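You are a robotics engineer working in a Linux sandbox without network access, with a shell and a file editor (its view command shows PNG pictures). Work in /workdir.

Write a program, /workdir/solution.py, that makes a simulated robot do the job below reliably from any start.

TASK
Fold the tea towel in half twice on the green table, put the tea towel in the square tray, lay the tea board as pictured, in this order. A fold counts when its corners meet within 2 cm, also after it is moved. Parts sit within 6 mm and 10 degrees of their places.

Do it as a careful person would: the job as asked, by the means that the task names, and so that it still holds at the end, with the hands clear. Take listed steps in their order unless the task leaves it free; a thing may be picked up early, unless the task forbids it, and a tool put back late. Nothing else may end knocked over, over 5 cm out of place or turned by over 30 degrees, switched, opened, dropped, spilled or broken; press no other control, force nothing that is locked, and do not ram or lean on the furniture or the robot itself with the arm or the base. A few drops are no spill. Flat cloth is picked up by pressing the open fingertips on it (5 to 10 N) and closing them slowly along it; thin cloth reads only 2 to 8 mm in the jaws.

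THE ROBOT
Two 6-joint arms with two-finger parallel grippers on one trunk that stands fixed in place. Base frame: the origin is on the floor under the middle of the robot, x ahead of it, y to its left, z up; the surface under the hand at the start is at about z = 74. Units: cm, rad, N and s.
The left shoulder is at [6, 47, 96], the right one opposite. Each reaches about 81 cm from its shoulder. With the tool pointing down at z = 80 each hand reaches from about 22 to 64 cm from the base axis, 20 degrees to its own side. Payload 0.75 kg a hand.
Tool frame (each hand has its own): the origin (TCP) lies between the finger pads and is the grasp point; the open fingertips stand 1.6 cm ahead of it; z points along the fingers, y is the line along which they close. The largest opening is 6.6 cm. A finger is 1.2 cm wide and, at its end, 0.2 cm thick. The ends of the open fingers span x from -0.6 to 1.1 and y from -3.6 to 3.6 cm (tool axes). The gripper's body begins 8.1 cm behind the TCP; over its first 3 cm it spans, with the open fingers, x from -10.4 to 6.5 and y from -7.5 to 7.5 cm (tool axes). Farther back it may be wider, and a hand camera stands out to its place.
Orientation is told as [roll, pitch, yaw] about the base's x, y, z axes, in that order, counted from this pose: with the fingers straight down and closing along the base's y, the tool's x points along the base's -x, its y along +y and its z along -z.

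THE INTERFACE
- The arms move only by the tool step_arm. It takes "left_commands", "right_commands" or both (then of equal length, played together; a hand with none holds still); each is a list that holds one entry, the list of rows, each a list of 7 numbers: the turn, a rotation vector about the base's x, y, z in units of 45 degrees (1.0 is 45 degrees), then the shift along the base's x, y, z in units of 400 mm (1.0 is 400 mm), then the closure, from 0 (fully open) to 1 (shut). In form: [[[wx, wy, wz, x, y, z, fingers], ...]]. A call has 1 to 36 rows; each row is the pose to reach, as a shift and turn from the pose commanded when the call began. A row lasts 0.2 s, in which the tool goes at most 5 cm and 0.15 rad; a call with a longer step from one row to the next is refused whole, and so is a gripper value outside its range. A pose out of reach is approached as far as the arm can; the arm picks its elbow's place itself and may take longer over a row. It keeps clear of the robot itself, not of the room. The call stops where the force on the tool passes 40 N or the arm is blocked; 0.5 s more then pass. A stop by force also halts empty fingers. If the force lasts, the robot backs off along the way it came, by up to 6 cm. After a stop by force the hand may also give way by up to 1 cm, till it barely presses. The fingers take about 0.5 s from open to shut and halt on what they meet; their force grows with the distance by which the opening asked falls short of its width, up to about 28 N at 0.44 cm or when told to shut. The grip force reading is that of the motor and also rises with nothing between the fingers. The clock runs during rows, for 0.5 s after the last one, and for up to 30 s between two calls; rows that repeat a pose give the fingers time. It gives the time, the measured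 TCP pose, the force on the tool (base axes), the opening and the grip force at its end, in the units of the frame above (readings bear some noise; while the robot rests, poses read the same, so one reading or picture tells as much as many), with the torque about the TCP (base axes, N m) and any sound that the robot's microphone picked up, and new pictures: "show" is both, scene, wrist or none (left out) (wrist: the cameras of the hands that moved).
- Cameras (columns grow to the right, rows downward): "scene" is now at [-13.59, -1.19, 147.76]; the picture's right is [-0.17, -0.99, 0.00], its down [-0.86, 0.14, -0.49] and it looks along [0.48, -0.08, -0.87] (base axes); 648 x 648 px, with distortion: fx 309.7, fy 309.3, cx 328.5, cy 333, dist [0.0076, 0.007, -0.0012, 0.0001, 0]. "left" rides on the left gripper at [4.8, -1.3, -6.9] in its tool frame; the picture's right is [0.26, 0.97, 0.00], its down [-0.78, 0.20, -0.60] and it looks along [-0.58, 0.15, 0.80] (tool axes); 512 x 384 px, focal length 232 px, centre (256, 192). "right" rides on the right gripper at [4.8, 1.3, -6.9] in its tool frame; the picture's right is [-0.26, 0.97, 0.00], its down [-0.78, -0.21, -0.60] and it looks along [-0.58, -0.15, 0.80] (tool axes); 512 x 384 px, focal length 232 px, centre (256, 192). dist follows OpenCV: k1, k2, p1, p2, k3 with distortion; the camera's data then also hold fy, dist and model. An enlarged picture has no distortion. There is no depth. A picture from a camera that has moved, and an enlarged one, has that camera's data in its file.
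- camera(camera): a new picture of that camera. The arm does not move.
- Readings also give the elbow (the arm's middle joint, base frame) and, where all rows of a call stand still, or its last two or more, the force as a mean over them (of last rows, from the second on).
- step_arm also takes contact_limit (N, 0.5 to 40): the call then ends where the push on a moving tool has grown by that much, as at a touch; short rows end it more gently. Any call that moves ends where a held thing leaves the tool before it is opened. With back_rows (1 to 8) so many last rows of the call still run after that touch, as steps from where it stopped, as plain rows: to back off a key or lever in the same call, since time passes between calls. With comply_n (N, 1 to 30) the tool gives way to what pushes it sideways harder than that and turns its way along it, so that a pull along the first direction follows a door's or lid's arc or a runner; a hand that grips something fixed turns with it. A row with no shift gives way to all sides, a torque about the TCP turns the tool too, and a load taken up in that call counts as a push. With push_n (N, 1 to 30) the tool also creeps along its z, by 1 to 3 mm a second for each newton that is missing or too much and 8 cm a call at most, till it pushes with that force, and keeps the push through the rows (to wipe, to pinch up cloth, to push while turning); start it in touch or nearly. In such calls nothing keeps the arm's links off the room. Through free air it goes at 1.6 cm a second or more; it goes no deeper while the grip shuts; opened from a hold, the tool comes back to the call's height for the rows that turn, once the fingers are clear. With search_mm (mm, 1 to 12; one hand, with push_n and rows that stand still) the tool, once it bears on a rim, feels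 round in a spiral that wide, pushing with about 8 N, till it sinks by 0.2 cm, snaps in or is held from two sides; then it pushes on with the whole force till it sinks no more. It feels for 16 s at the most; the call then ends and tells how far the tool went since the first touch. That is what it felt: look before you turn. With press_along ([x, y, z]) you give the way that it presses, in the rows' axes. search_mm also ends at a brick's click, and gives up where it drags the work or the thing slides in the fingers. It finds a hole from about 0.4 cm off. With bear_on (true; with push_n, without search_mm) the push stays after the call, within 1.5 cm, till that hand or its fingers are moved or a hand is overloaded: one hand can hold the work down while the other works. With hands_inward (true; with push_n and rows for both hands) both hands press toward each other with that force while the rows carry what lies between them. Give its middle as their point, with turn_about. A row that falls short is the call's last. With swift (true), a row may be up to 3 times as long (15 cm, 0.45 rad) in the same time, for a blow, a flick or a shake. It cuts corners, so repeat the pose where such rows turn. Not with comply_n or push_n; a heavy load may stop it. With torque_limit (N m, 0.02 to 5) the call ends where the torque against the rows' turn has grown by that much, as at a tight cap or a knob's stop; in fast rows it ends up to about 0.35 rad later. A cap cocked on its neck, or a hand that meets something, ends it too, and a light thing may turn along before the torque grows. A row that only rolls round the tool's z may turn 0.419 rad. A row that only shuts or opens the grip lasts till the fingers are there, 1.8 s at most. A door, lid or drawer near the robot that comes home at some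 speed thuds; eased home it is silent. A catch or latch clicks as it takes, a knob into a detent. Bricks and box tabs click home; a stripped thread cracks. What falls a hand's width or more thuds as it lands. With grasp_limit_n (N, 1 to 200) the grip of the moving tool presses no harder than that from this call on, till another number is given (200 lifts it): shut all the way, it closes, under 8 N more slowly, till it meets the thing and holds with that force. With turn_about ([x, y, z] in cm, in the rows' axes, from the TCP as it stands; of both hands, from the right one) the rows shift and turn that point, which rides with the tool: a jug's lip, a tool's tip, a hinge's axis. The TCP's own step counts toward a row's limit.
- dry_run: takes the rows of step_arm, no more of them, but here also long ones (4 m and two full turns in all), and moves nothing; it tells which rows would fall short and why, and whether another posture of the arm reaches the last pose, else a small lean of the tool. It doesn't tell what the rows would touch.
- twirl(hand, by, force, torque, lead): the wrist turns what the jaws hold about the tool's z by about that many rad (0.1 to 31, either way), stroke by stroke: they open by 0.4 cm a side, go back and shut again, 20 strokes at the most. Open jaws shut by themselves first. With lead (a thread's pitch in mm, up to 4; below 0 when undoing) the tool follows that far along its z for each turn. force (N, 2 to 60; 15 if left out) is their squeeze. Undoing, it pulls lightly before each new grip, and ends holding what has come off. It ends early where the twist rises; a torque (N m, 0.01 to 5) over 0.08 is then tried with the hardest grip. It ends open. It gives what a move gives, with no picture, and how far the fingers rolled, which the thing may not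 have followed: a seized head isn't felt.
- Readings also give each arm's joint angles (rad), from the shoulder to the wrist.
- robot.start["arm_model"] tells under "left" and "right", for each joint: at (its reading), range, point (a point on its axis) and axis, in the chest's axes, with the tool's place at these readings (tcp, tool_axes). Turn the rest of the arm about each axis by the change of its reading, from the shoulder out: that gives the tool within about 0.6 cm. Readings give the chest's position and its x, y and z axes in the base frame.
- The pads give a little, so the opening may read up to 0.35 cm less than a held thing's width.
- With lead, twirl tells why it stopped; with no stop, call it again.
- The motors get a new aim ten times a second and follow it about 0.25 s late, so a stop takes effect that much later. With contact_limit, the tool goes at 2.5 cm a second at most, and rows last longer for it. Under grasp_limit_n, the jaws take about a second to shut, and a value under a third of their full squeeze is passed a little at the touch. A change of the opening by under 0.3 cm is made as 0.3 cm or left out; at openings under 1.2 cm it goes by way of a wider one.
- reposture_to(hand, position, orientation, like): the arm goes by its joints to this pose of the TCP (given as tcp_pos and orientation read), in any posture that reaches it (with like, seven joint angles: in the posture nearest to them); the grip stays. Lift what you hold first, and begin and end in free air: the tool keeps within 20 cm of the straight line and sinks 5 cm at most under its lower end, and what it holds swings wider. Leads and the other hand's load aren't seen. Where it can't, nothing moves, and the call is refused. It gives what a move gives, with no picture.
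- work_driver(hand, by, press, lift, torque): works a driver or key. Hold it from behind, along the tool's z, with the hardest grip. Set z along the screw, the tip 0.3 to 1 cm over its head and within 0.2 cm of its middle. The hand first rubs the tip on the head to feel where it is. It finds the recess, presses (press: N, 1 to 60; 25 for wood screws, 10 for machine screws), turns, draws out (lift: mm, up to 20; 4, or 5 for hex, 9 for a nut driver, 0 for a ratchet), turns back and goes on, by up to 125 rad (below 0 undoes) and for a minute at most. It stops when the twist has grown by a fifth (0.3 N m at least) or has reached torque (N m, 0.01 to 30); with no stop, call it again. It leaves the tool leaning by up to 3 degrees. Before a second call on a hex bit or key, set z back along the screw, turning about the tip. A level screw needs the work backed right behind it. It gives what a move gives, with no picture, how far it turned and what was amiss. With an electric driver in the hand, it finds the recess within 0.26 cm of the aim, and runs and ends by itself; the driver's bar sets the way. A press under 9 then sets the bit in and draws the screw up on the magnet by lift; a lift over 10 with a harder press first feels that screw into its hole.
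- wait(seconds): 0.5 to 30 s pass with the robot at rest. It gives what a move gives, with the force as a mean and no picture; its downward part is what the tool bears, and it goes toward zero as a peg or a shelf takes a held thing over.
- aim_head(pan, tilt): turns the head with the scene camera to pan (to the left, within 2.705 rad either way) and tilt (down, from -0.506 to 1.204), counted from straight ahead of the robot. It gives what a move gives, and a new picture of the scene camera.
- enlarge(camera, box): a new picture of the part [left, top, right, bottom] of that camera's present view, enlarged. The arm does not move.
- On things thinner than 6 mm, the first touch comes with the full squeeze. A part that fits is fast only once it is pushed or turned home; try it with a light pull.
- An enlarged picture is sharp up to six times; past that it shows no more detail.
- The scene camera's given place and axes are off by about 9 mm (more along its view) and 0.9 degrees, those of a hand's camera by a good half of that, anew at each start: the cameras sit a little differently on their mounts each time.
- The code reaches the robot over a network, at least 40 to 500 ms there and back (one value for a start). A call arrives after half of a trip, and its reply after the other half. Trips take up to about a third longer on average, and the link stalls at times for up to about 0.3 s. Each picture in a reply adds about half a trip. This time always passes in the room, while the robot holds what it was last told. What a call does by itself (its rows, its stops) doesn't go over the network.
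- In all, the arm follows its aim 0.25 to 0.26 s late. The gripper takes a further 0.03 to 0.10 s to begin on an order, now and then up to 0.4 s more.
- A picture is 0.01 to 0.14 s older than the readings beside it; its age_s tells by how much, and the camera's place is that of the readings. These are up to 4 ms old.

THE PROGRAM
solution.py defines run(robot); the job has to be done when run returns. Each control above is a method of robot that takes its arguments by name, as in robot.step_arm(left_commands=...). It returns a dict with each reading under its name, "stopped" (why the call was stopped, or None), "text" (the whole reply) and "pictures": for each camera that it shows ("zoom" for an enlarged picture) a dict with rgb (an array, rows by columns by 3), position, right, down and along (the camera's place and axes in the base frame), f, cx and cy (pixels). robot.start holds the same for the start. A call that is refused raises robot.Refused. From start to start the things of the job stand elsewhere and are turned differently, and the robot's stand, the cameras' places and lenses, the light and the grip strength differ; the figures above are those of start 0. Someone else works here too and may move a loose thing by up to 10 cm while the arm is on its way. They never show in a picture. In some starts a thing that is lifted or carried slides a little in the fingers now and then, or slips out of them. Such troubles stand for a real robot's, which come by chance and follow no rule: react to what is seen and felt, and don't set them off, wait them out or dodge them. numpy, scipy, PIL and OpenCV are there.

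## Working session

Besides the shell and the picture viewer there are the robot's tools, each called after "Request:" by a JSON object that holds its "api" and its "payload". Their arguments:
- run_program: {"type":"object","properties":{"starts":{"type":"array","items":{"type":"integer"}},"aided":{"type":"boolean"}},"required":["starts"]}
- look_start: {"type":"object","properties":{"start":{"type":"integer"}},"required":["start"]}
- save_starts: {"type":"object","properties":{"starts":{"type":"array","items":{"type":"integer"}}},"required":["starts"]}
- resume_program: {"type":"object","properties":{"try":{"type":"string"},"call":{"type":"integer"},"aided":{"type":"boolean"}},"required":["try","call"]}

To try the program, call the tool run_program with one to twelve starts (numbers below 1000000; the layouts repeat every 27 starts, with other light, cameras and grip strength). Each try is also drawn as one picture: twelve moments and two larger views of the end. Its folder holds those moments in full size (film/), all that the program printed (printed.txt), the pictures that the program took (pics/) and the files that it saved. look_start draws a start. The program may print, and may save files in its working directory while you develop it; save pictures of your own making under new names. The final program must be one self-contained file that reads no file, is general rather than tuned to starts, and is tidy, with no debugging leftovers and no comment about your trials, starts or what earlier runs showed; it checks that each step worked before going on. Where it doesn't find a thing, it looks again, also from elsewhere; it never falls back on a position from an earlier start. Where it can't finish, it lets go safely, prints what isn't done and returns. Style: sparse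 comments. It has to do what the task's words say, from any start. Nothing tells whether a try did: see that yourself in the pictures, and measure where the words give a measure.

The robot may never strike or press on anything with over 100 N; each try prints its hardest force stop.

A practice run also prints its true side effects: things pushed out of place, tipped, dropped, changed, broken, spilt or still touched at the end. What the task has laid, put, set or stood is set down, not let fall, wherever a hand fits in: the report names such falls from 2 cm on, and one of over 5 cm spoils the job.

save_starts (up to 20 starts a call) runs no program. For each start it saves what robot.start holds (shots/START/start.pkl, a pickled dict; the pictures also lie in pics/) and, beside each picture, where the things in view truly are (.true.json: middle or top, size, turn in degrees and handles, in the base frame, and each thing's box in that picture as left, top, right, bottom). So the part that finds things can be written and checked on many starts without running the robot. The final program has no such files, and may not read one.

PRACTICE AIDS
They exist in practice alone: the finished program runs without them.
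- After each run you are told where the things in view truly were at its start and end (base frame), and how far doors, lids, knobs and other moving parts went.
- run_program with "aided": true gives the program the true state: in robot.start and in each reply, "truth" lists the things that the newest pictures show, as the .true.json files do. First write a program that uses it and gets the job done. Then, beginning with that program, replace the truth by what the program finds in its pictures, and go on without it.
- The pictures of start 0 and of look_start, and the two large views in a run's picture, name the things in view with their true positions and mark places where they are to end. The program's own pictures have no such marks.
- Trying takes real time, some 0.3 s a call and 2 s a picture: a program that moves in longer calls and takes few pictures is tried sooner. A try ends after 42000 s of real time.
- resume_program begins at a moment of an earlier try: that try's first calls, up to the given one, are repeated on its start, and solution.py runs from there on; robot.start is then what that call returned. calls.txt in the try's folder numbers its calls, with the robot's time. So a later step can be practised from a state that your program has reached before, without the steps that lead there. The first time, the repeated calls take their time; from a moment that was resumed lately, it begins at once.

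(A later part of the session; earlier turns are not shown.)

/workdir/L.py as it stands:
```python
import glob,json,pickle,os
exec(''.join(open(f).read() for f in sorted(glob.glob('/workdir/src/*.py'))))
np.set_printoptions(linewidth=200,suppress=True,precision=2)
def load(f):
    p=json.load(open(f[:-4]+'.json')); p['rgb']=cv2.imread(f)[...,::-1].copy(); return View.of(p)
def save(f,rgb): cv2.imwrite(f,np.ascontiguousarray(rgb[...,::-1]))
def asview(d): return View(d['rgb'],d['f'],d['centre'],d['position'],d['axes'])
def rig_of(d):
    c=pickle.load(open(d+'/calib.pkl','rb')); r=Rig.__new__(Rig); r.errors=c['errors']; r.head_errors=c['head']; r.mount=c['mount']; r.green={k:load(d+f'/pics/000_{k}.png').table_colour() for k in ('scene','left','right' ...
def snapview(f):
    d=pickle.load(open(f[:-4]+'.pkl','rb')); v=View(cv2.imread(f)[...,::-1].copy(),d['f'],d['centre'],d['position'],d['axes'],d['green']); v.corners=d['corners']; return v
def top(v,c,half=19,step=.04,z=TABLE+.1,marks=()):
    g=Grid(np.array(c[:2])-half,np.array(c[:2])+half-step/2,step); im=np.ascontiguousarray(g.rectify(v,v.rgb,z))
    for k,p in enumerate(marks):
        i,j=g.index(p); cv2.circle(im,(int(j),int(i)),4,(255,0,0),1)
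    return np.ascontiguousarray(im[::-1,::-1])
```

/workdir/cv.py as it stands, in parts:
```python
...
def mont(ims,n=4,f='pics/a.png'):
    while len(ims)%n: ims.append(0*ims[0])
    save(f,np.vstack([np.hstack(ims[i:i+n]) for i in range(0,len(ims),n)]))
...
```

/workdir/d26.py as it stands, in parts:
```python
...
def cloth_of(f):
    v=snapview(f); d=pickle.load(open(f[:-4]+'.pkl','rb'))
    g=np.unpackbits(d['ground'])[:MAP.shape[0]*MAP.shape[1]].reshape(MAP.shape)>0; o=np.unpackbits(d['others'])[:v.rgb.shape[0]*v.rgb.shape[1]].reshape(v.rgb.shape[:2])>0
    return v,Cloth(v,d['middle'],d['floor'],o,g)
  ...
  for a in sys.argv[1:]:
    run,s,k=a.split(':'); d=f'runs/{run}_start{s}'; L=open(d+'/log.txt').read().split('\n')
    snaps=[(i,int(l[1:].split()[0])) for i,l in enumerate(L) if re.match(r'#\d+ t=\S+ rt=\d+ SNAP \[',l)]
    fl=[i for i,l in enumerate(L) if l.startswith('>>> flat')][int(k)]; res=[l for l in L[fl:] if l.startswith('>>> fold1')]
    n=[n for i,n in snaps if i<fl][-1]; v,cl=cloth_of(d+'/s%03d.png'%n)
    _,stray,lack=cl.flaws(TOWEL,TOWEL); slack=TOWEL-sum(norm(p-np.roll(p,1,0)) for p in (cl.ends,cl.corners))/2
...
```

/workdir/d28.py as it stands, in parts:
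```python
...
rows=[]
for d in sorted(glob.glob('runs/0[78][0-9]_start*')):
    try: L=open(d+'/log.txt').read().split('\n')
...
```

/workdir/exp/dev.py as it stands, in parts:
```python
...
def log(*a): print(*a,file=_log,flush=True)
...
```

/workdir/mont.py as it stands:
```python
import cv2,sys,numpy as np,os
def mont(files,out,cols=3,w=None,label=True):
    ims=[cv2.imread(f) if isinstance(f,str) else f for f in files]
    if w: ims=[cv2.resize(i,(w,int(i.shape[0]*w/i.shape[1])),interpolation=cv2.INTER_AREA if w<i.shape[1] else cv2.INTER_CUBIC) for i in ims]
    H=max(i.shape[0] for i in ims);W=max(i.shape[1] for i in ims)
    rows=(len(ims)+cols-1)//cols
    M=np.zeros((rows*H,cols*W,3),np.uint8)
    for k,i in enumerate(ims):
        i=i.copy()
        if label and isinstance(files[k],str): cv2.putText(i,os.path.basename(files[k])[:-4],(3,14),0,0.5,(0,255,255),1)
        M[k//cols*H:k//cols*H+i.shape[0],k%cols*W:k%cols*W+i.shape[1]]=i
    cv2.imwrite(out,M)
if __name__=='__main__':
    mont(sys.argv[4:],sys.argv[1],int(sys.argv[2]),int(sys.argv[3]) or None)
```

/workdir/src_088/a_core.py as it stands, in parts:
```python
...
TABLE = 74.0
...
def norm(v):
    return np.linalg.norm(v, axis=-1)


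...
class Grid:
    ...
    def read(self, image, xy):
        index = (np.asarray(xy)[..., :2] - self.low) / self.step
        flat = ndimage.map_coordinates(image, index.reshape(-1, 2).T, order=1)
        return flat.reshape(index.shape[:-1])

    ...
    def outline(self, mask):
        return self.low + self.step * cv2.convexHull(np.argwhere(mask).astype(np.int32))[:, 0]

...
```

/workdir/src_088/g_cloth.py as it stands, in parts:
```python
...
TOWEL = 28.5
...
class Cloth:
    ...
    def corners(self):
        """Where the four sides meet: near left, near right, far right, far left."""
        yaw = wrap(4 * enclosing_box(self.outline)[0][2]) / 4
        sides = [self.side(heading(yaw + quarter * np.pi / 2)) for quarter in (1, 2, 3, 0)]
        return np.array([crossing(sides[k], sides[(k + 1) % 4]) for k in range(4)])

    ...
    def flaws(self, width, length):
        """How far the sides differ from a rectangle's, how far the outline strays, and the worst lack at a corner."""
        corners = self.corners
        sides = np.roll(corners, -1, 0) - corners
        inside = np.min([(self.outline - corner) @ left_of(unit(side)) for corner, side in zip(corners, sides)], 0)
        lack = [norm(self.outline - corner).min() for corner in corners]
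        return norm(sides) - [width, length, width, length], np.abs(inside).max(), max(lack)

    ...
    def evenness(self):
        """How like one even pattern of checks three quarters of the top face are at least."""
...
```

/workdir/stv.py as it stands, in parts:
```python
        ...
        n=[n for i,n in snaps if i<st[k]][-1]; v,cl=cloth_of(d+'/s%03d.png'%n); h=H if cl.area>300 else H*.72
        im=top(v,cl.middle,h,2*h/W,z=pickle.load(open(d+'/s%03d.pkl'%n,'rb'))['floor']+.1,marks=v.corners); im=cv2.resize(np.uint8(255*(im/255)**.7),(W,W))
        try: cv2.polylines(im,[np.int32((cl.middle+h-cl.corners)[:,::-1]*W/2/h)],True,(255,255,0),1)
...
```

View /workdir/pics/a.png

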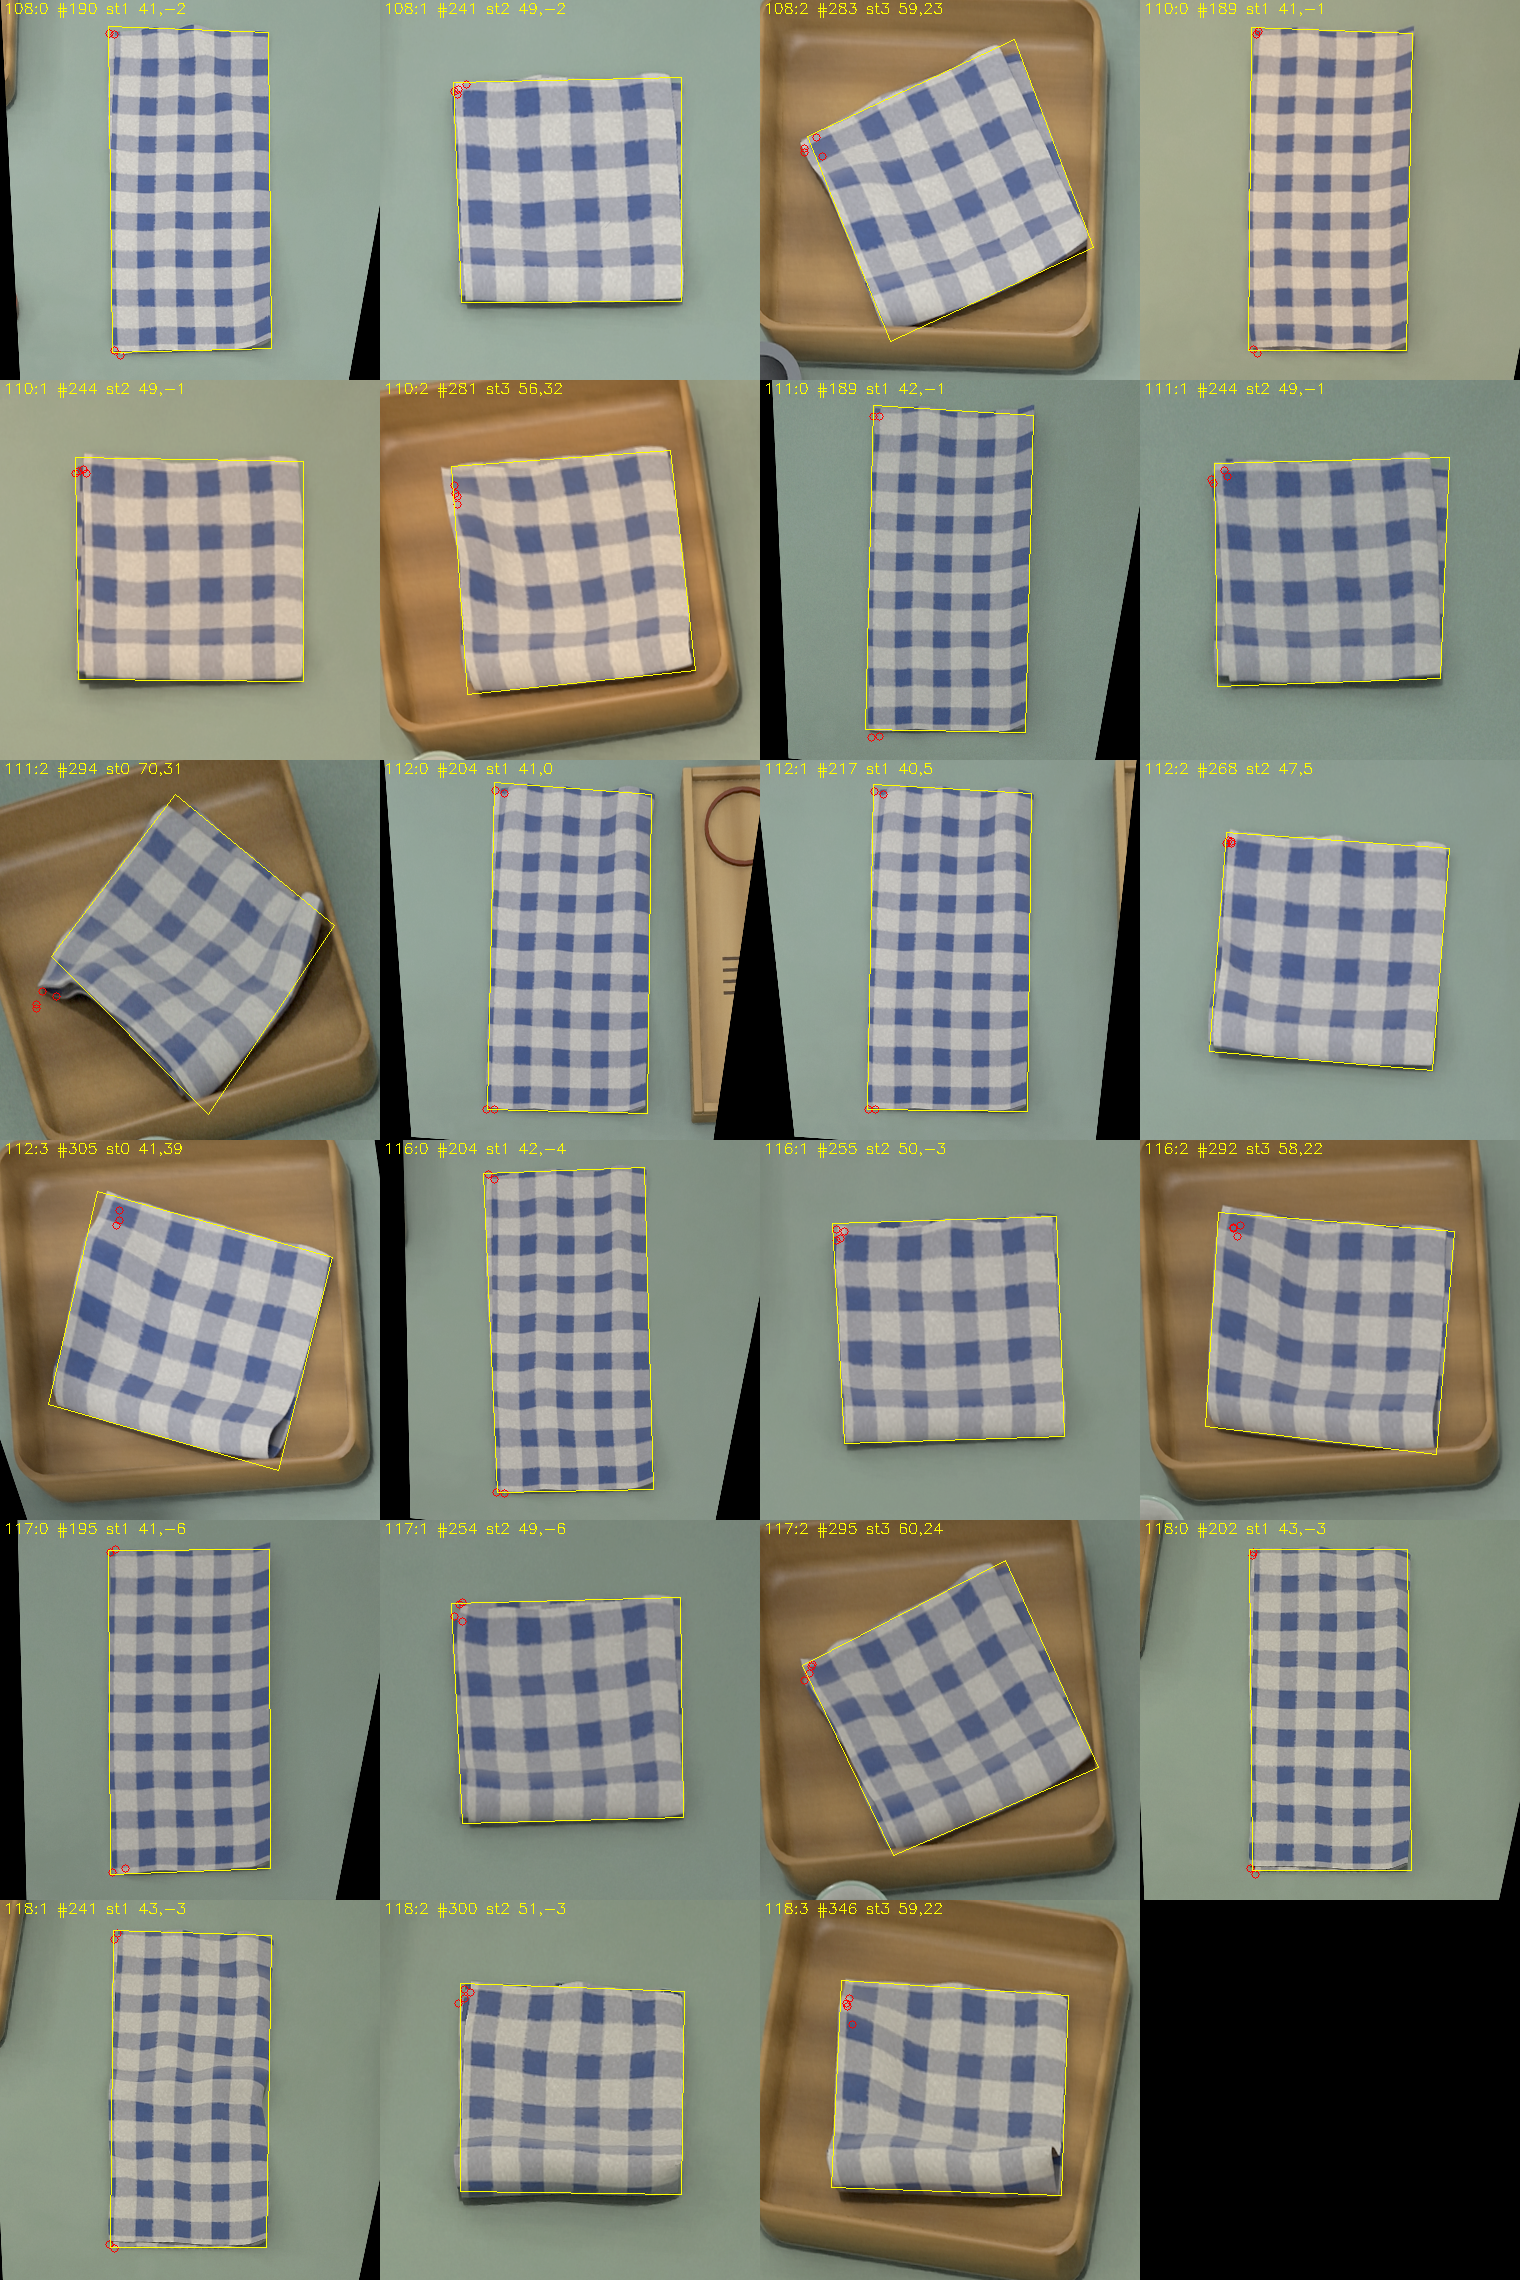

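```bash
cd /workdir && cat d26.py | head -30; cat > d29.py <<'E'
from d26 import *
import glob
ims=[]; W=260; rows=[]
for d in sorted(glob.glob('runs/0[78][0-9]_start*')):
    try: L=open(d+'/log.txt').read().split('\n')
    except: continue
    snaps=[(i,int(l[1:].split()[0])) for i,l in enumerate(L) if re.match(r'#\d+ t=\S+ rt=\d+ SNAP \[',l)]
    for i,l in enumerate(L):
        m=re.match(r'>>> (tray) stage (\d) (\S+) (.*)',l)
        if not m: continue
        n=[n for j,n in snaps if j<i][-1]
        try:
            P=pickle.load(open(d+'/s%03d.pkl'%n,'rb'))
            if P['floor']<=TABLE: continue
            v,cl=cloth_of(d+'/s%03d.png'%n)
        except Exception as e: print(d,n,e); continue
        try: s,st,la=cl.flaws(TOWEL/2,TOWEL/2); f=f'{np.round(s,1)} stray {st:.1f} lack {la:.1f} ev {cl.evenness():.2f} area {cl.area/TOWEL**2*4:.2f}'
        except Trouble: f='-'
        c=v.corners.mean(0)[:2]; tp=min(cl.tips,key=lambda t:norm(cl.outline[t[0]]-c))
        h=12; im=top(v,cl.middle,h,2*h/W,z=P['floor']+.1,marks=v.corners); im=cv2.resize(np.uint8(255*(im/255)**.7),(W,W))
        cv2.putText(im,f'{d[5:8]}:{d[14:]} {m[3]}',(3,13),0,.5,(255,255,0),1); rows.append((float(m[3]),d[5:],f,np.round(tp[1:],2),im[...,::-1].copy()))
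rows.sort(key=lambda r:r[0])
for r in rows: print(*r[:4])
mont([r[4] for r in rows],'pics/a.png',6)
E
python d29.py
```

```text
# d26.py RUN start:k ... : the look accepted as flat and the one before the k-th first fold
from L import *
import sys,re
from mont import mont
def cloth_of(f):
    v=snapview(f); d=pickle.load(open(f[:-4]+'.pkl','rb'))
    g=np.unpackbits(d['ground'])[:MAP.shape[0]*MAP.shape[1]].reshape(MAP.shape)>0; o=np.unpackbits(d['others'])[:v.rgb.shape[0]*v.rgb.shape[1]].reshape(v.rgb.shape[:2])>0
    return v,Cloth(v,d['middle'],d['floor'],o,g)
if __name__=='__main__':
  ims=[]
  for a in sys.argv[1:]:
    run,s,k=a.split(':'); d=f'runs/{run}_start{s}'; L=open(d+'/log.txt').read().split('\n')
    snaps=[(i,int(l[1:].split()[0])) for i,l in enumerate(L) if re.match(r'#\d+ t=\S+ rt=\d+ SNAP \[',l)]
    fl=[i for i,l in enumerate(L) if l.startswith('>>> flat')][int(k)]; res=[l for l in L[fl:] if l.startswith('>>> fold1')]
    n=[n for i,n in snaps if i<fl][-1]; v,cl=cloth_of(d+'/s%03d.png'%n)
    _,stray,lack=cl.flaws(TOWEL,TOWEL); slack=TOWEL-sum(norm(p-np.roll(p,1,0)) for p in (cl.ends,cl.corners))/2
    idx,_,match=map(np.array,zip(*cl.tips)); m=[match[np.argmin(norm(cl.outline[idx]-e))] for e in cl.ends]
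    err=[norm(v.corners[:,:2]-c).min() for c in cl.corners]
    print(a,n,'slack',slack.round(1),'stray %.1f lack %.1f'%(stray,lack),'match',np.round(m,2),'true off',np.round(err,1),cl.ears,res and res[0][4:22])
    im=cv2.resize(top(v,cl.middle,19,.06,marks=v.corners),(380,380),interpolation=cv2.INTER_AREA); cv2.putText(im,a,(3,13),0,.5,(255,255,0),1); ims.append(im[...,::-1].copy())
  mont(ims,'pics/a.png',4)
0.7 078_start40 [-0.1 -0.2  0.   0.3] stray 0.6 lack 0.8 ev 0.72 area 1.00 [1.14 0.81]
0.7 080_start82 [ 0.6  0.3  0.3 -0.4] stray 0.5 lack 0.8 ev 0.75 area 1.03 [1.4  0.91]
0.8 083_start54 [ 0.1  0.5 -0.  -0.9] stray 1.0 lack 0.6 ev 0.73 area 1.00 [1.5  0.74]
1.2 080_start84 [-0.2  1.2 -0.7 -0.5] stray 1.6 lack 1.4 ev 0.60 area 1.00 [1.4  0.33]
1.4 080_start106 [ 1.4 -0.3  1.  -0.5] stray 0.7 lack 0.9 ev 0.74 area 1.05 [1.23 0.89]
1.4 080_start86 [ 0.3 -0.1 -0.  -0.3] stray 0.3 lack 0.5 ev 0.73 area 1.00 [1.24 0.82]
1.4 088_start108 [0.2 0.1 0.5 0. ] stray 0.7 lack 1.1 ev 0.75 area 1.02 [1.48 0.9 ]
1.4 088_start117 [ 0.1  0.4  0.4 -0.7] stray 0.7 lack 1.0 ev 0.73 area 1.01 [1.35 0.92]
1.5 088_start116 [ 0.7  0.2  1.  -0.4] stray 0.5 lack 0.7 ev 0.74 area 1.06 [1.51 0.85]
1.6 088_start111 [ 0.1  0.4 -1.  -1.1] stray 1.8 lack 1.2 ev 0.60 area 0.95 [1.55 0.36]
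1.6 088_start112 [ 1.1 -0.1  1.5 -0.2] stray 0.6 lack 1.0 ev 0.78 area 1.08 [1.43 0.89]
1.7 088_start110 [ 0.5  0.  -0.1  0.5] stray 0.5 lack 0.7 ev 0.72 area 1.05 [1.46 0.85]
1.9 083_start54 [0.  3.  0.  1.8] stray 1.2 lack 1.0 ev 0.52 area 1.19 [1.16 0.75]
1.9 088_start118 [ 0.5 -1.3  0.4 -0.9] stray 0.3 lack 0.4 ev 0.72 area 0.96 [1.34 0.83]
2.0 080_start107 [ 0.3  0.  -0.5 -0.4] stray 0.9 lack 1.3 ev 0.67 area 0.98 [1.26 0.68]
2.3 080_start100 [-0.3  0.2 -0.3 -0.4] stray 1.2 lack 1.3 ev 0.71 area 0.98 [1.25 0.69]
2.5 083_start71 [ 0.3 -0.5  1.2 -1.7] stray 1.7 lack 0.6 ev 0.51 area 0.99 [1.66 0.38]
2.9 080_start101 [-0.2  0.9 -2.   2. ] stray 1.5 lack 2.3 ev 0.74 area 0.97 [1.18 0.58]
3.5 080_start81 [ 0.9  1.1 -0.4  0.3] stray 1.9 lack 3.0 ev 0.46 area 0.94 [0.93 0.67]
4.9 083_start61 [ 0.8  0.7  1.8 -1.3] stray 1.0 lack 1.2 ev 0.78 area 1.06 [0.78 0.64]
7.4 080_start99 [ 1.3  1.2 -1.5 -0.7] stray 1.7 lack 1.9 ev 0.59 area 0.95 [0.77 0.7 ]
16.3 078_start42 [ 2.7 -4.8 19.4  3.4] stray 4.7 lack 11.6 ev -0.03 area 0.92 [1.08 0.42]
22.1 083_start74 [ 1.3  3.7  1.5 -0.3] stray 1.3 lack 1.9 ev 0.49 area 1.19 [1.14 0.89]
```

View /workdir/pics/a.png

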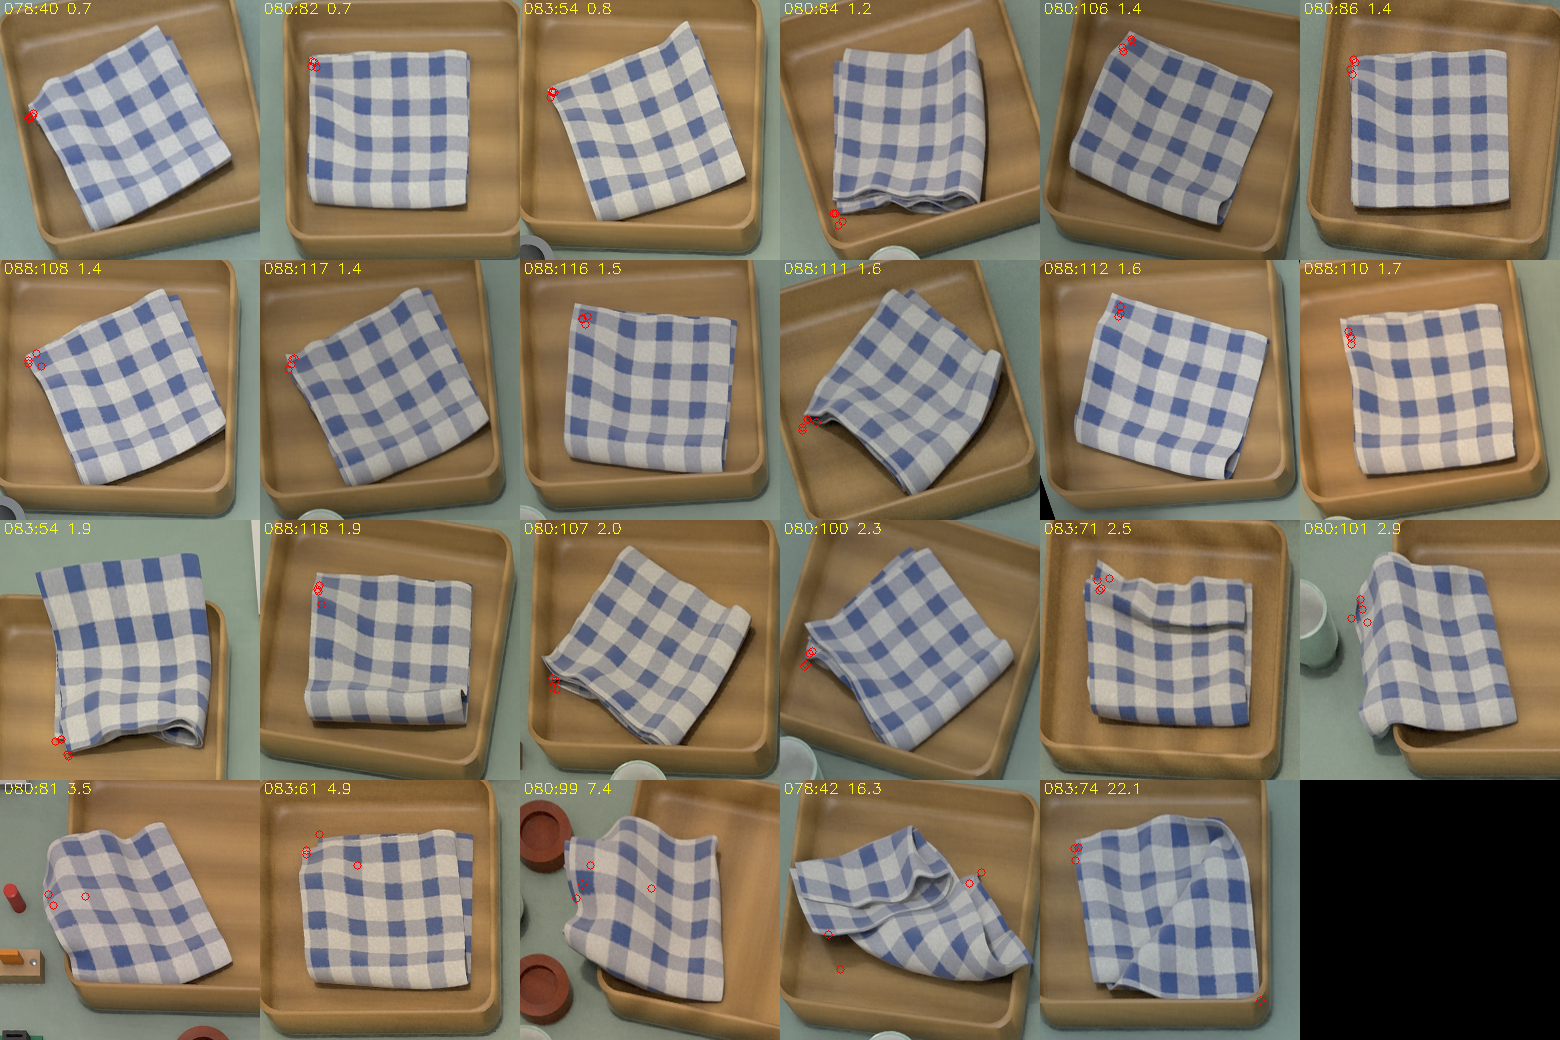

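```bash
cd /workdir && for s in 109 115 118 112; do echo == $s; awk '/>>> fold1/{f=1} f{print} />>> fold2 stage [02]/{if(f) exit}' runs/088_start$s/log.txt | grep -E "^   @ (rise|in|took|aim)|jaws|press|>>>" | cut -c1-230; done
```

```text
== 109
>>> fold1 stage 1 0.5 T-A [0.3 0.4] U-B [ 0.  -0.1]
      press [-0.29  0.44  0.33] [-0.26 -0.3   0.3 ]
>>> fold2 stage 1 0.4 T-A [0.2 0.4] U-B [ 0.  -0.2]
      press [-0.09  0.1   0.51] [-0.24 -0.32  0.47]
      press [-0.24 -0.15  0.51]
#197 t=386.1 rt=2386 SNAP rise [[27.0, 0.5, 74.1], [53.8, 0.4, 74.1], [53.8, 0.2, 74.3], [27.2, 0.8, 74.2]] open 0.49 top 75.9 jaws [4.77, 4.71]
   @ rise jaws 4.77 4.71 tips [40.4 -1.7  3.2] [ 39.9 -11.5   4. ] A(27.0,0.5,z0.1) T(27.2,0.8,z0.2) U(53.8,0.2,z0.3) B(53.8,0.4,z0.1)
#198 t=386.1 rt=2388 SNAP riseL [[27.0, 0.5, 74.1], [53.8, 0.4, 74.1], [53.8, 0.2, 74.3], [27.2, 0.8, 74.2]] open 0.49 top 75.9 jaws [4.77, 4.71]
#199 t=386.1 rt=2391 SNAP riseR [[27.0, 0.5, 74.1], [53.8, 0.4, 74.1], [53.8, 0.2, 74.3], [27.2, 0.8, 74.2]] open 0.49 top 75.9 jaws [4.77, 4.71]
      press [-0.16  0.19  0.55] [-0.24 -0.5   0.56]
      press [-0.34 -0.28  0.55]
#210 t=404.5 rt=2471 SNAP in [[26.9, 0.5, 74.1], [53.6, 0.4, 74.1], [53.6, 0.3, 74.3], [27.1, 0.9, 74.2]] open 0.46 top 76.6 jaws [3.88, 3.82]
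   @ in jaws 3.88 3.82 tips [40.  -3.2  1.5] [ 39.6 -10.    1.6] A(26.9,0.5,z0.1) T(27.1,0.9,z0.2) U(53.6,0.3,z0.3) B(53.6,0.4,z0.1)
#211 t=404.5 rt=2480 SNAP inL [[26.9, 0.5, 74.1], [53.6, 0.4, 74.1], [53.6, 0.3, 74.3], [27.1, 0.9, 74.2]] open 0.46 top 76.6 jaws [3.88, 3.82]
#212 t=404.5 rt=2489 SNAP inR [[26.9, 0.5, 74.1], [53.6, 0.4, 74.1], [53.6, 0.3, 74.3], [27.1, 0.9, 74.2]] open 0.46 top 76.6 jaws [3.88, 3.82]
   jaws [0.38]
#214 t=408.6 rt=2538 SNAP took [[27.5, 1.3, 74.1], [53.7, 0.6, 74.1], [54.0, 0.4, 74.1], [27.6, 1.8, 74.2]] open 0.46 top 76.6 jaws [0.38, 3.82]
   @ took jaws 0.38 3.82 tips [40.4 -2.   0.7] [39.7 -9.9  1.7] A(27.5,1.3,z0.1) T(27.6,1.8,z0.2) U(54.0,0.4,z0.1) B(53.7,0.6,z0.1)
#215 t=408.6 rt=2549 SNAP tookL [[27.5, 1.3, 74.1], [53.7, 0.6, 74.1], [54.0, 0.4, 74.1], [27.6, 1.8, 74.2]] open 0.46 top 76.6 jaws [0.38, 3.82]
   jaws [0.3]
#220 t=418.7 rt=2716 SNAP took [[27.4, 1.6, 74.1], [53.7, 0.6, 74.1], [54.1, 0.4, 74.1], [27.6, 2.0, 74.2]] open 0.46 top 76.6 jaws [0.42, 0.3]
   @ took jaws 0.42 0.3 tips [40.4 -1.9  0.5] [ 28.7 -10.2   0.7] A(27.4,1.6,z0.1) T(27.6,2.0,z0.2) U(54.1,0.4,z0.1) B(53.7,0.6,z0.1)
#221 t=418.7 rt=2725 SNAP tookL [[27.4, 1.6, 74.1], [53.7, 0.6, 74.1], [54.1, 0.4, 74.1], [27.6, 2.0, 74.2]] open 0.46 top 76.6 jaws [0.42, 0.3]
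   jaws [0.25]
#226 t=428.6 rt=2896 SNAP took [[24.4, -1.4, 74.1], [51.4, 2.6, 74.1], [52.1, 2.4, 74.1], [25.0, -0.4, 74.2]] open 0.45 top 76.3 jaws [0.25, 0.34]
   @ took jaws 0.25 0.34 tips [28.7 -1.   0.7] [ 28.6 -10.4   0.5] A(24.4,-1.4,z0.1) T(25.0,-0.4,z0.2) U(52.1,2.4,z0.1) B(51.4,2.6,z0.1)
#227 t=428.6 rt=2909 SNAP tookL [[24.4, -1.4, 74.1], [51.4, 2.6, 74.1], [52.1, 2.4, 74.1], [25.0, -0.4, 74.2]] open 0.45 top 76.3 jaws [0.25, 0.34]
   @ aim left [[26.54, 1.81], [26.17, -12.33], [52.92, -14.14], [53.92, 0.01]] start [28.75 -1.03] grip [29.   -1.74] end [50.64 -2.01 75.6 ]
   @ aim right [[26.54, 1.81], [26.17, -12.33], [52.92, -14.14], [53.92, 0.01]] start [ 28.66 -10.22] grip [ 28.78 -11.49] end [ 49.85 -12.16  75.6 ]
#231 t=438.9 rt=3091 SNAP land [[53.4, -4.4, 77.7], [52.2, 2.7, 74.1], [52.9, 2.4, 74.1], [53.7, -3.1, 76.9]] open 0.26 top 77.7 jaws [0.25, 0.27]
   @ land jaws 0.25 0.27 tips [50.8 -2.1  1.6] [ 49.9 -12.1   1.5] A(53.4,-4.4,z3.7) T(53.7,-3.1,z2.9) U(52.9,2.4,z0.1) B(52.2,2.7,z0.1)
>>> fold2 stage 0 5.0 A(1.0,-2.1,z1.0) T(1.1,-1.8,z0.6) U(-0.7,1.9,z0.1) B(-1.4,2.1,z0.1) top 2.8
== 115
>>> fold1 stage 1 0.5 T-A [0.1 0.4] U-B [-0.1  0.3]
      press [-0.18  0.17  0.47] [ 0.09 -0.16  0.6 ]
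#209 t=390.1 rt=2291 SNAP rise [[27.9, 5.5, 74.1], [54.9, 5.4, 74.1], [54.8, 5.7, 74.2], [27.9, 5.7, 74.4]] open 0.48 top 76.0 jaws [4.77, 4.81]
   @ rise jaws 4.77 4.81 tips [41.2  3.6  3.7] [40.9 -6.4  3.3] A(27.9,5.5,z0.1) T(27.9,5.7,z0.4) U(54.8,5.7,z0.2) B(54.9,5.4,z0.1)
#210 t=390.1 rt=2292 SNAP riseL [[27.9, 5.5, 74.1], [54.9, 5.4, 74.1], [54.8, 5.7, 74.2], [27.9, 5.7, 74.4]] open 0.48 top 76.0 jaws [4.77, 4.81]
#211 t=390.1 rt=2295 SNAP riseR [[27.9, 5.5, 74.1], [54.9, 5.4, 74.1], [54.8, 5.7, 74.2], [27.9, 5.7, 74.4]] open 0.48 top 76.0 jaws [4.77, 4.81]
      press [-0.4   0.39  0.46] [-0.18 -0.26  0.7 ]
      press [-0.22  0.31  0.47]
#222 t=408.0 rt=2372 SNAP in [[27.8, 5.6, 74.1], [54.6, 5.5, 74.1], [54.5, 5.8, 74.2], [28.0, 5.8, 74.4]] open 0.44 top 76.9 jaws [3.76, 3.92]
   @ in jaws 3.76 3.92 tips [40.7  2.   1.4] [40.9 -4.7  1.7] A(27.8,5.6,z0.1) T(28.0,5.8,z0.4) U(54.5,5.8,z0.2) B(54.6,5.5,z0.1)
#223 t=408.0 rt=2378 SNAP inL [[27.8, 5.6, 74.1], [54.6, 5.5, 74.1], [54.5, 5.8, 74.2], [28.0, 5.8, 74.4]] open 0.44 top 76.9 jaws [3.76, 3.92]
#224 t=408.0 rt=2384 SNAP inR [[27.8, 5.6, 74.1], [54.6, 5.5, 74.1], [54.5, 5.8, 74.2], [28.0, 5.8, 74.4]] open 0.44 top 76.9 jaws [3.76, 3.92]
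   jaws [0.53]
#226 t=411.8 rt=2429 SNAP took [[28.1, 5.9, 74.1], [54.2, 5.8, 74.1], [54.5, 6.3, 74.2], [28.2, 6.0, 74.4]] open 0.44 top 76.6 jaws [0.53, 3.92]
   @ took jaws 0.53 3.92 tips [40.9  3.2  0.6] [40.8 -4.6  1.7] A(28.1,5.9,z0.1) T(28.2,6.0,z0.4) U(54.5,6.3,z0.2) B(54.2,5.8,z0.1)
#227 t=411.8 rt=2439 SNAP tookL [[28.1, 5.9, 74.1], [54.2, 5.8, 74.1], [54.5, 6.3, 74.2], [28.2, 6.0, 74.4]] open 0.44 top 76.6 jaws [0.53, 3.92]
   jaws [0.32]
#232 t=420.9 rt=2630 SNAP took [[28.1, 6.3, 74.1], [54.2, 5.8, 74.1], [54.5, 6.3, 74.2], [28.1, 6.4, 74.4]] open 0.45 top 76.5 jaws [0.55, 0.32]
   @ took jaws 0.55 0.32 tips [40.9  3.4  0.5] [29.4 -5.3  0.8] A(28.1,6.3,z0.1) T(28.1,6.4,z0.4) U(54.5,6.3,z0.2) B(54.2,5.8,z0.1)
#233 t=420.9 rt=2640 SNAP tookL [[28.1, 6.3, 74.1], [54.2, 5.8, 74.1], [54.5, 6.3, 74.2], [28.1, 6.4, 74.4]] open 0.45 top 76.5 jaws [0.55, 0.32]
>>> jaws [0.85]
#238 t=430.1 rt=2790 SNAP took [[23.7, 3.8, 74.8], [40.1, 13.4, 74.1], [40.1, 13.9, 74.2], [25.2, -4.6, 74.1]] open 0.37 top 77.9 jaws [0.85, 0.26]
   @ took jaws 0.85 0.26 tips [29.4  3.6  0.6] [29.3 -5.3  0.9] A(23.7,3.8,z0.8) T(25.2,-4.6,z0.1) U(40.1,13.9,z0.2) B(40.1,13.4,z0.1)
#239 t=430.1 rt=2797 SNAP tookL [[23.7, 3.8, 74.8], [40.1, 13.4, 74.1], [40.1, 13.9, 74.2], [25.2, -4.6, 74.1]] open 0.37 top 77.9 jaws [0.85, 0.26]
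>>> fold2 stage 0 24.2 A(-8.6,-2.7,z0.7) T(-7.5,-11.2,z0.1) U(8.1,7.3,z0.2) B(8.1,6.7,z0.1) top 3.9
== 118
>>> fold1 stage 1 0.7 T-A [0.5 0.5] U-B [ 0.3 -0.1]
      press [0.06 0.17 0.5 ] [-0.12 -0.07  0.56]
#210 t=372.9 rt=2142 SNAP rise [[29.3, 3.3, 74.1], [56.1, 3.8, 74.1], [56.5, 3.7, 74.1], [29.8, 3.8, 74.3]] open 0.46 top 76.1 jaws [4.99, 4.99]
   @ rise jaws 4.99 4.99 tips [42.6  1.8  3.3] [42.8 -8.3  3.4] A(29.3,3.3,z0.1) T(29.8,3.8,z0.3) U(56.5,3.7,z0.1) B(56.1,3.8,z0.1)
#211 t=372.9 rt=2143 SNAP riseL [[29.3, 3.3, 74.1], [56.1, 3.8, 74.1], [56.5, 3.7, 74.1], [29.8, 3.8, 74.3]] open 0.46 top 76.1 jaws [4.99, 4.99]
#212 t=372.9 rt=2145 SNAP riseR [[29.3, 3.3, 74.1], [56.1, 3.8, 74.1], [56.5, 3.7, 74.1], [29.8, 3.8, 74.3]] open 0.46 top 76.1 jaws [4.99, 4.99]
      press [-0.26  0.12  0.5 ] [-0.46 -0.5   0.61]
      press [-0.36  0.63  0.48] [-0.27 -0.4   0.61]
      press [-0.15  0.42  0.49]
#227 t=394.2 rt=2228 SNAP in [[29.1, 3.3, 74.1], [56.0, 3.9, 74.1], [56.4, 3.8, 74.1], [29.7, 3.8, 74.2]] open 0.46 top 76.3 jaws [3.82, 3.82]
   @ in jaws 3.82 3.82 tips [42.4 -0.   1.5] [42.6 -6.9  1.6] A(29.1,3.3,z0.1) T(29.7,3.8,z0.2) U(56.4,3.8,z0.1) B(56.0,3.9,z0.1)
#228 t=394.2 rt=2232 SNAP inL [[29.1, 3.3, 74.1], [56.0, 3.9, 74.1], [56.4, 3.8, 74.1], [29.7, 3.8, 74.2]] open 0.46 top 76.3 jaws [3.82, 3.82]
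#229 t=394.2 rt=2238 SNAP inR [[29.1, 3.3, 74.1], [56.0, 3.9, 74.1], [56.4, 3.8, 74.1], [29.7, 3.8, 74.2]] open 0.46 top 76.3 jaws [3.82, 3.82]
>>> jaws [0.9]
#231 t=398.1 rt=2280 SNAP took [[29.3, 3.8, 74.1], [56.8, 3.7, 74.1], [57.3, 3.5, 74.2], [29.8, 4.1, 74.3]] open 0.47 top 76.3 jaws [0.9, 3.82]
   @ took jaws 0.9 3.82 tips [43.   1.7  0.5] [42.7 -6.8  1.7] A(29.3,3.8,z0.1) T(29.8,4.1,z0.3) U(57.3,3.5,z0.2) B(56.8,3.7,z0.1)
#232 t=398.1 rt=2285 SNAP tookL [[29.3, 3.8, 74.1], [56.8, 3.7, 74.1], [57.3, 3.5, 74.2], [29.8, 4.1, 74.3]] open 0.47 top 76.3 jaws [0.9, 3.82]
>>> fold2 stage 1 0.6 T-A [0.4 0.4] U-B [ 0.5 -0.3]
      press [-0.15  0.54  0.47] [-0.21 -0.12  0.55]
      press [-0.24  0.42  0.47]
#253 t=430.1 rt=2548 SNAP rise [[29.8, 3.7, 74.1], [56.6, 3.7, 74.1], [57.2, 3.4, 74.2], [30.3, 4.1, 74.3]] open 0.47 top 76.2 jaws [5.03, 5.03]
   @ rise jaws 5.03 5.03 tips [43.3  1.7  3.3] [43.2 -8.2  3.7] A(29.8,3.7,z0.1) T(30.3,4.1,z0.3) U(57.2,3.4,z0.2) B(56.6,3.7,z0.1)
#254 t=430.1 rt=2549 SNAP riseL [[29.8, 3.7, 74.1], [56.6, 3.7, 74.1], [57.2, 3.4, 74.2], [30.3, 4.1, 74.3]] open 0.47 top 76.2 jaws [5.03, 5.03]
#255 t=430.1 rt=2550 SNAP riseR [[29.8, 3.7, 74.1], [56.6, 3.7, 74.1], [57.2, 3.4, 74.2], [30.3, 4.1, 74.3]] open 0.47 top 76.2 jaws [5.03, 5.03]
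      press [-0.08  0.26  0.48] [-0.47 -0.35  0.62]
      press [-0.03 -0.41  0.62]
      press [-0.29 -0.49  0.61]
#270 t=451.6 rt=2632 SNAP in [[29.9, 3.7, 74.1], [56.6, 3.7, 74.1], [57.2, 3.5, 74.2], [30.3, 3.8, 74.3]] open 0.45 top 76.4 jaws [3.82, 3.82]
   @ in jaws 3.82 3.82 tips [43.1  0.4  1.5] [43.2 -6.8  1.6] A(29.9,3.7,z0.1) T(30.3,3.8,z0.3) U(57.2,3.5,z0.2) B(56.6,3.7,z0.1)
#271 t=451.6 rt=2637 SNAP inL [[29.9, 3.7, 74.1], [56.6, 3.7, 74.1], [57.2, 3.5, 74.2], [30.3, 3.8, 74.3]] open 0.45 top 76.4 jaws [3.82, 3.82]
#272 t=451.6 rt=2640 SNAP inR [[29.9, 3.7, 74.1], [56.6, 3.7, 74.1], [57.2, 3.5, 74.2], [30.3, 3.8, 74.3]] open 0.45 top 76.4 jaws [3.82, 3.82]
   jaws [0.27]
#274 t=454.8 rt=2677 SNAP took [[30.7, 4.4, 74.1], [56.7, 3.7, 74.1], [57.6, 3.4, 74.1], [30.6, 4.4, 74.3]] open 0.45 top 76.5 jaws [0.27, 3.82]
   @ took jaws 0.27 3.82 tips [43.4  1.4  0.7] [43.1 -6.6  1.6] A(30.7,4.4,z0.1) T(30.6,4.4,z0.3) U(57.6,3.4,z0.1) B(56.7,3.7,z0.1)
#275 t=454.8 rt=2682 SNAP tookL [[30.7, 4.4, 74.1], [56.7, 3.7, 74.1], [57.6, 3.4, 74.1], [30.6, 4.4, 74.3]] open 0.45 top 76.5 jaws [0.27, 3.82]
   jaws [0.23]
#280 t=463.3 rt=2804 SNAP took [[30.8, 4.7, 74.1], [56.7, 3.8, 74.1], [57.5, 3.5, 74.1], [30.6, 4.6, 74.3]] open 0.46 top 76.6 jaws [0.27, 0.23]
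   @ took jaws 0.27 0.23 tips [43.4  1.5  0.7] [32.2 -7.4  0.8] A(30.8,4.7,z0.1) T(30.6,4.6,z0.3) U(57.5,3.5,z0.1) B(56.7,3.8,z0.1)
#281 t=463.3 rt=2810 SNAP tookL [[30.8, 4.7, 74.1], [56.7, 3.8, 74.1], [57.5, 3.5, 74.1], [30.6, 4.6, 74.3]] open 0.46 top 76.6 jaws [0.27, 0.23]
   jaws [0.27]
#286 t=471.8 rt=2972 SNAP took [[28.5, 3.0, 74.7], [56.1, 4.5, 74.1], [57.0, 4.1, 74.2], [29.5, 3.4, 75.9]] open 0.48 top 76.5 jaws [0.27, 0.23]
   @ took jaws 0.27 0.23 tips [31.9  1.6  0.6] [32.2 -7.4  0.8] A(28.5,3.0,z0.7) T(29.5,3.4,z1.9) U(57.0,4.1,z0.2) B(56.1,4.5,z0.1)
#287 t=471.8 rt=2979 SNAP tookL [[28.5, 3.0, 74.7], [56.1, 4.5, 74.1], [57.0, 4.1, 74.2], [29.5, 3.4, 75.9]] open 0.48 top 76.5 jaws [0.27, 0.23]
   @ aim left [[29.71, 4.41], [29.71, -9.86], [57.16, -10.56], [57.48, 3.74]] start [31.87  1.57] grip [32.17  1.57] end [54.46  1.55 75.6 ]
   @ aim right [[29.71, 4.41], [29.71, -9.86], [57.16, -10.56], [57.48, 3.74]] start [32.21 -7.37] grip [32.23 -8.3 ] end [53.92 -8.38 75.6 ]
#291 t=481.2 rt=3146 SNAP land [[57.2, 0.5, 77.7], [56.7, 4.4, 74.1], [57.5, 4.1, 74.2], [55.8, 2.4, 78.0]] open 0.25 top 78.0 jaws [0.23, 0.23]
   @ land jaws 0.23 0.23 tips [54.4  1.3  1.8] [53.8 -8.2  1.7] A(57.2,0.5,z3.7) T(55.8,2.4,z4.0) U(57.5,4.1,z0.2) B(56.7,4.4,z0.1)
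>>> fold2 stage 2 1.2 A(0.2,-0.4,z0.6) T(-0.2,0.0,z0.5) U(0.4,0.0,z0.3) B(-0.5,0.4,z0.1) top 2.8
== 112
>>> fold1 stage 1 0.9 T-A [0.  0.7] U-B [-0.3 -0.8]
      press [-0.21  0.28  0.44] [-0.1  -0.14  0.51]
>>> fold2 stage 1 0.8 T-A [0.  0.6] U-B [-0.2 -0.8]
      press [0.11 0.2  0.54] [ 0.01 -0.13  0.54]
#225 t=363.2 rt=2098 SNAP rise [[27.1, 11.5, 74.1], [53.9, 11.5, 74.1], [53.7, 10.9, 74.3], [27.1, 12.1, 74.3]] open 0.48 top 76.1 jaws [5.02, 4.79]
   @ rise jaws 5.02 4.79 tips [40.3  9.9  3.8] [39.9 -0.2  3.2] A(27.1,11.5,z0.1) T(27.1,12.1,z0.3) U(53.7,10.9,z0.3) B(53.9,11.5,z0.1)
#226 t=363.2 rt=2099 SNAP riseL [[27.1, 11.5, 74.1], [53.9, 11.5, 74.1], [53.7, 10.9, 74.3], [27.1, 12.1, 74.3]] open 0.48 top 76.1 jaws [5.02, 4.79]
#227 t=363.2 rt=2101 SNAP riseR [[27.1, 11.5, 74.1], [53.9, 11.5, 74.1], [53.7, 10.9, 74.3], [27.1, 12.1, 74.3]] open 0.48 top 76.1 jaws [5.02, 4.79]
      press [-0.27  0.31  0.54] [-0.08 -0.33  0.67]
      press [-0.32  0.39  0.56]
#238 t=378.2 rt=2164 SNAP in [[27.1, 11.6, 74.1], [53.9, 11.5, 74.1], [53.7, 10.9, 74.3], [27.1, 12.1, 74.2]] open 0.46 top 76.5 jaws [3.82, 3.9]
   @ in jaws 3.82 3.9 tips [39.9  8.3  1.6] [39.9  1.3  1.7] A(27.1,11.6,z0.1) T(27.1,12.1,z0.2) U(53.7,10.9,z0.3) B(53.9,11.5,z0.1)
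#239 t=378.2 rt=2167 SNAP inL [[27.1, 11.6, 74.1], [53.9, 11.5, 74.1], [53.7, 10.9, 74.3], [27.1, 12.1, 74.2]] open 0.46 top 76.5 jaws [3.82, 3.9]
#240 t=378.2 rt=2169 SNAP inR [[27.1, 11.6, 74.1], [53.9, 11.5, 74.1], [53.7, 10.9, 74.3], [27.1, 12.1, 74.2]] open 0.46 top 76.5 jaws [3.82, 3.9]
   jaws [0.36]
#242 t=381.0 rt=2200 SNAP took [[27.2, 12.1, 74.1], [53.8, 11.6, 74.1], [53.8, 11.2, 74.3], [27.2, 12.6, 74.4]] open 0.45 top 76.3 jaws [0.36, 3.9]
   @ took jaws 0.36 3.9 tips [40.2  9.7  0.7] [39.9  1.4  1.7] A(27.2,12.1,z0.1) T(27.2,12.6,z0.4) U(53.8,11.2,z0.3) B(53.8,11.6,z0.1)
#243 t=381.0 rt=2204 SNAP tookL [[27.2, 12.1, 74.1], [53.8, 11.6, 74.1], [53.8, 11.2, 74.3], [27.2, 12.6, 74.4]] open 0.45 top 76.3 jaws [0.36, 3.9]
   jaws [0.25]
#248 t=388.8 rt=2313 SNAP took [[27.3, 12.9, 74.1], [53.8, 11.6, 74.1], [53.8, 11.2, 74.3], [27.2, 13.2, 74.3]] open 0.46 top 76.3 jaws [0.38, 0.25]
   @ took jaws 0.38 0.25 tips [40.1  9.7  0.6] [28.7  1.1  1. ] A(27.3,12.9,z0.1) T(27.2,13.2,z0.3) U(53.8,11.2,z0.3) B(53.8,11.6,z0.1)
#249 t=388.8 rt=2316 SNAP tookL [[27.3, 12.9, 74.1], [53.8, 11.6, 74.1], [53.8, 11.2, 74.3], [27.2, 13.2, 74.3]] open 0.46 top 76.3 jaws [0.38, 0.25]
   jaws [0.27]
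#254 t=396.8 rt=2432 SNAP took [[26.2, 12.1, 75.4], [53.7, 11.9, 74.1], [53.7, 11.5, 74.3], [26.3, 12.3, 76.3]] open 0.46 top 76.8 jaws [0.27, 0.25]
   @ took jaws 0.27 0.25 tips [28.5 10.3  0.6] [28.7  1.1  1. ] A(26.2,12.1,z1.4) T(26.3,12.3,z2.3) U(53.7,11.5,z0.3) B(53.7,11.9,z0.1)
#255 t=396.8 rt=2435 SNAP tookL [[26.2, 12.1, 75.4], [53.7, 11.9, 74.1], [53.7, 11.5, 74.3], [26.3, 12.3, 76.3]] open 0.47 top 76.8 jaws [0.27, 0.25]
   @ aim left [[26.56, 13.08], [26.39, -1.2], [53.61, -2.4], [54.14, 11.69]] start [28.5  10.29] grip [28.77  9.69] end [51.27  9.6  75.6 ]
   @ aim right [[26.56, 13.08], [26.39, -1.2], [53.61, -2.4], [54.14, 11.69]] start [28.74  1.1 ] grip [28.68 -0.17] end [50.58 -0.58 75.6 ]
#259 t=405.5 rt=2593 SNAP land [[53.4, 9.3, 78.2], [54.2, 11.9, 74.1], [54.1, 11.4, 74.3], [53.0, 10.7, 78.1]] open 0.26 top 78.2 jaws [0.25, 0.25]
   @ land jaws 0.25 0.25 tips [51.2  9.4  1.7] [50.4 -0.2  1.5] A(53.4,9.3,z4.2) T(53.0,10.7,z4.1) U(54.1,11.4,z0.3) B(54.2,11.9,z0.1)
>>> fold2 stage 2 0.9 A(-0.1,-0.1,z1.0) T(0.1,0.1,z0.5) U(0.0,-0.1,z0.3) B(-0.1,0.2,z0.1) top 1.6
```

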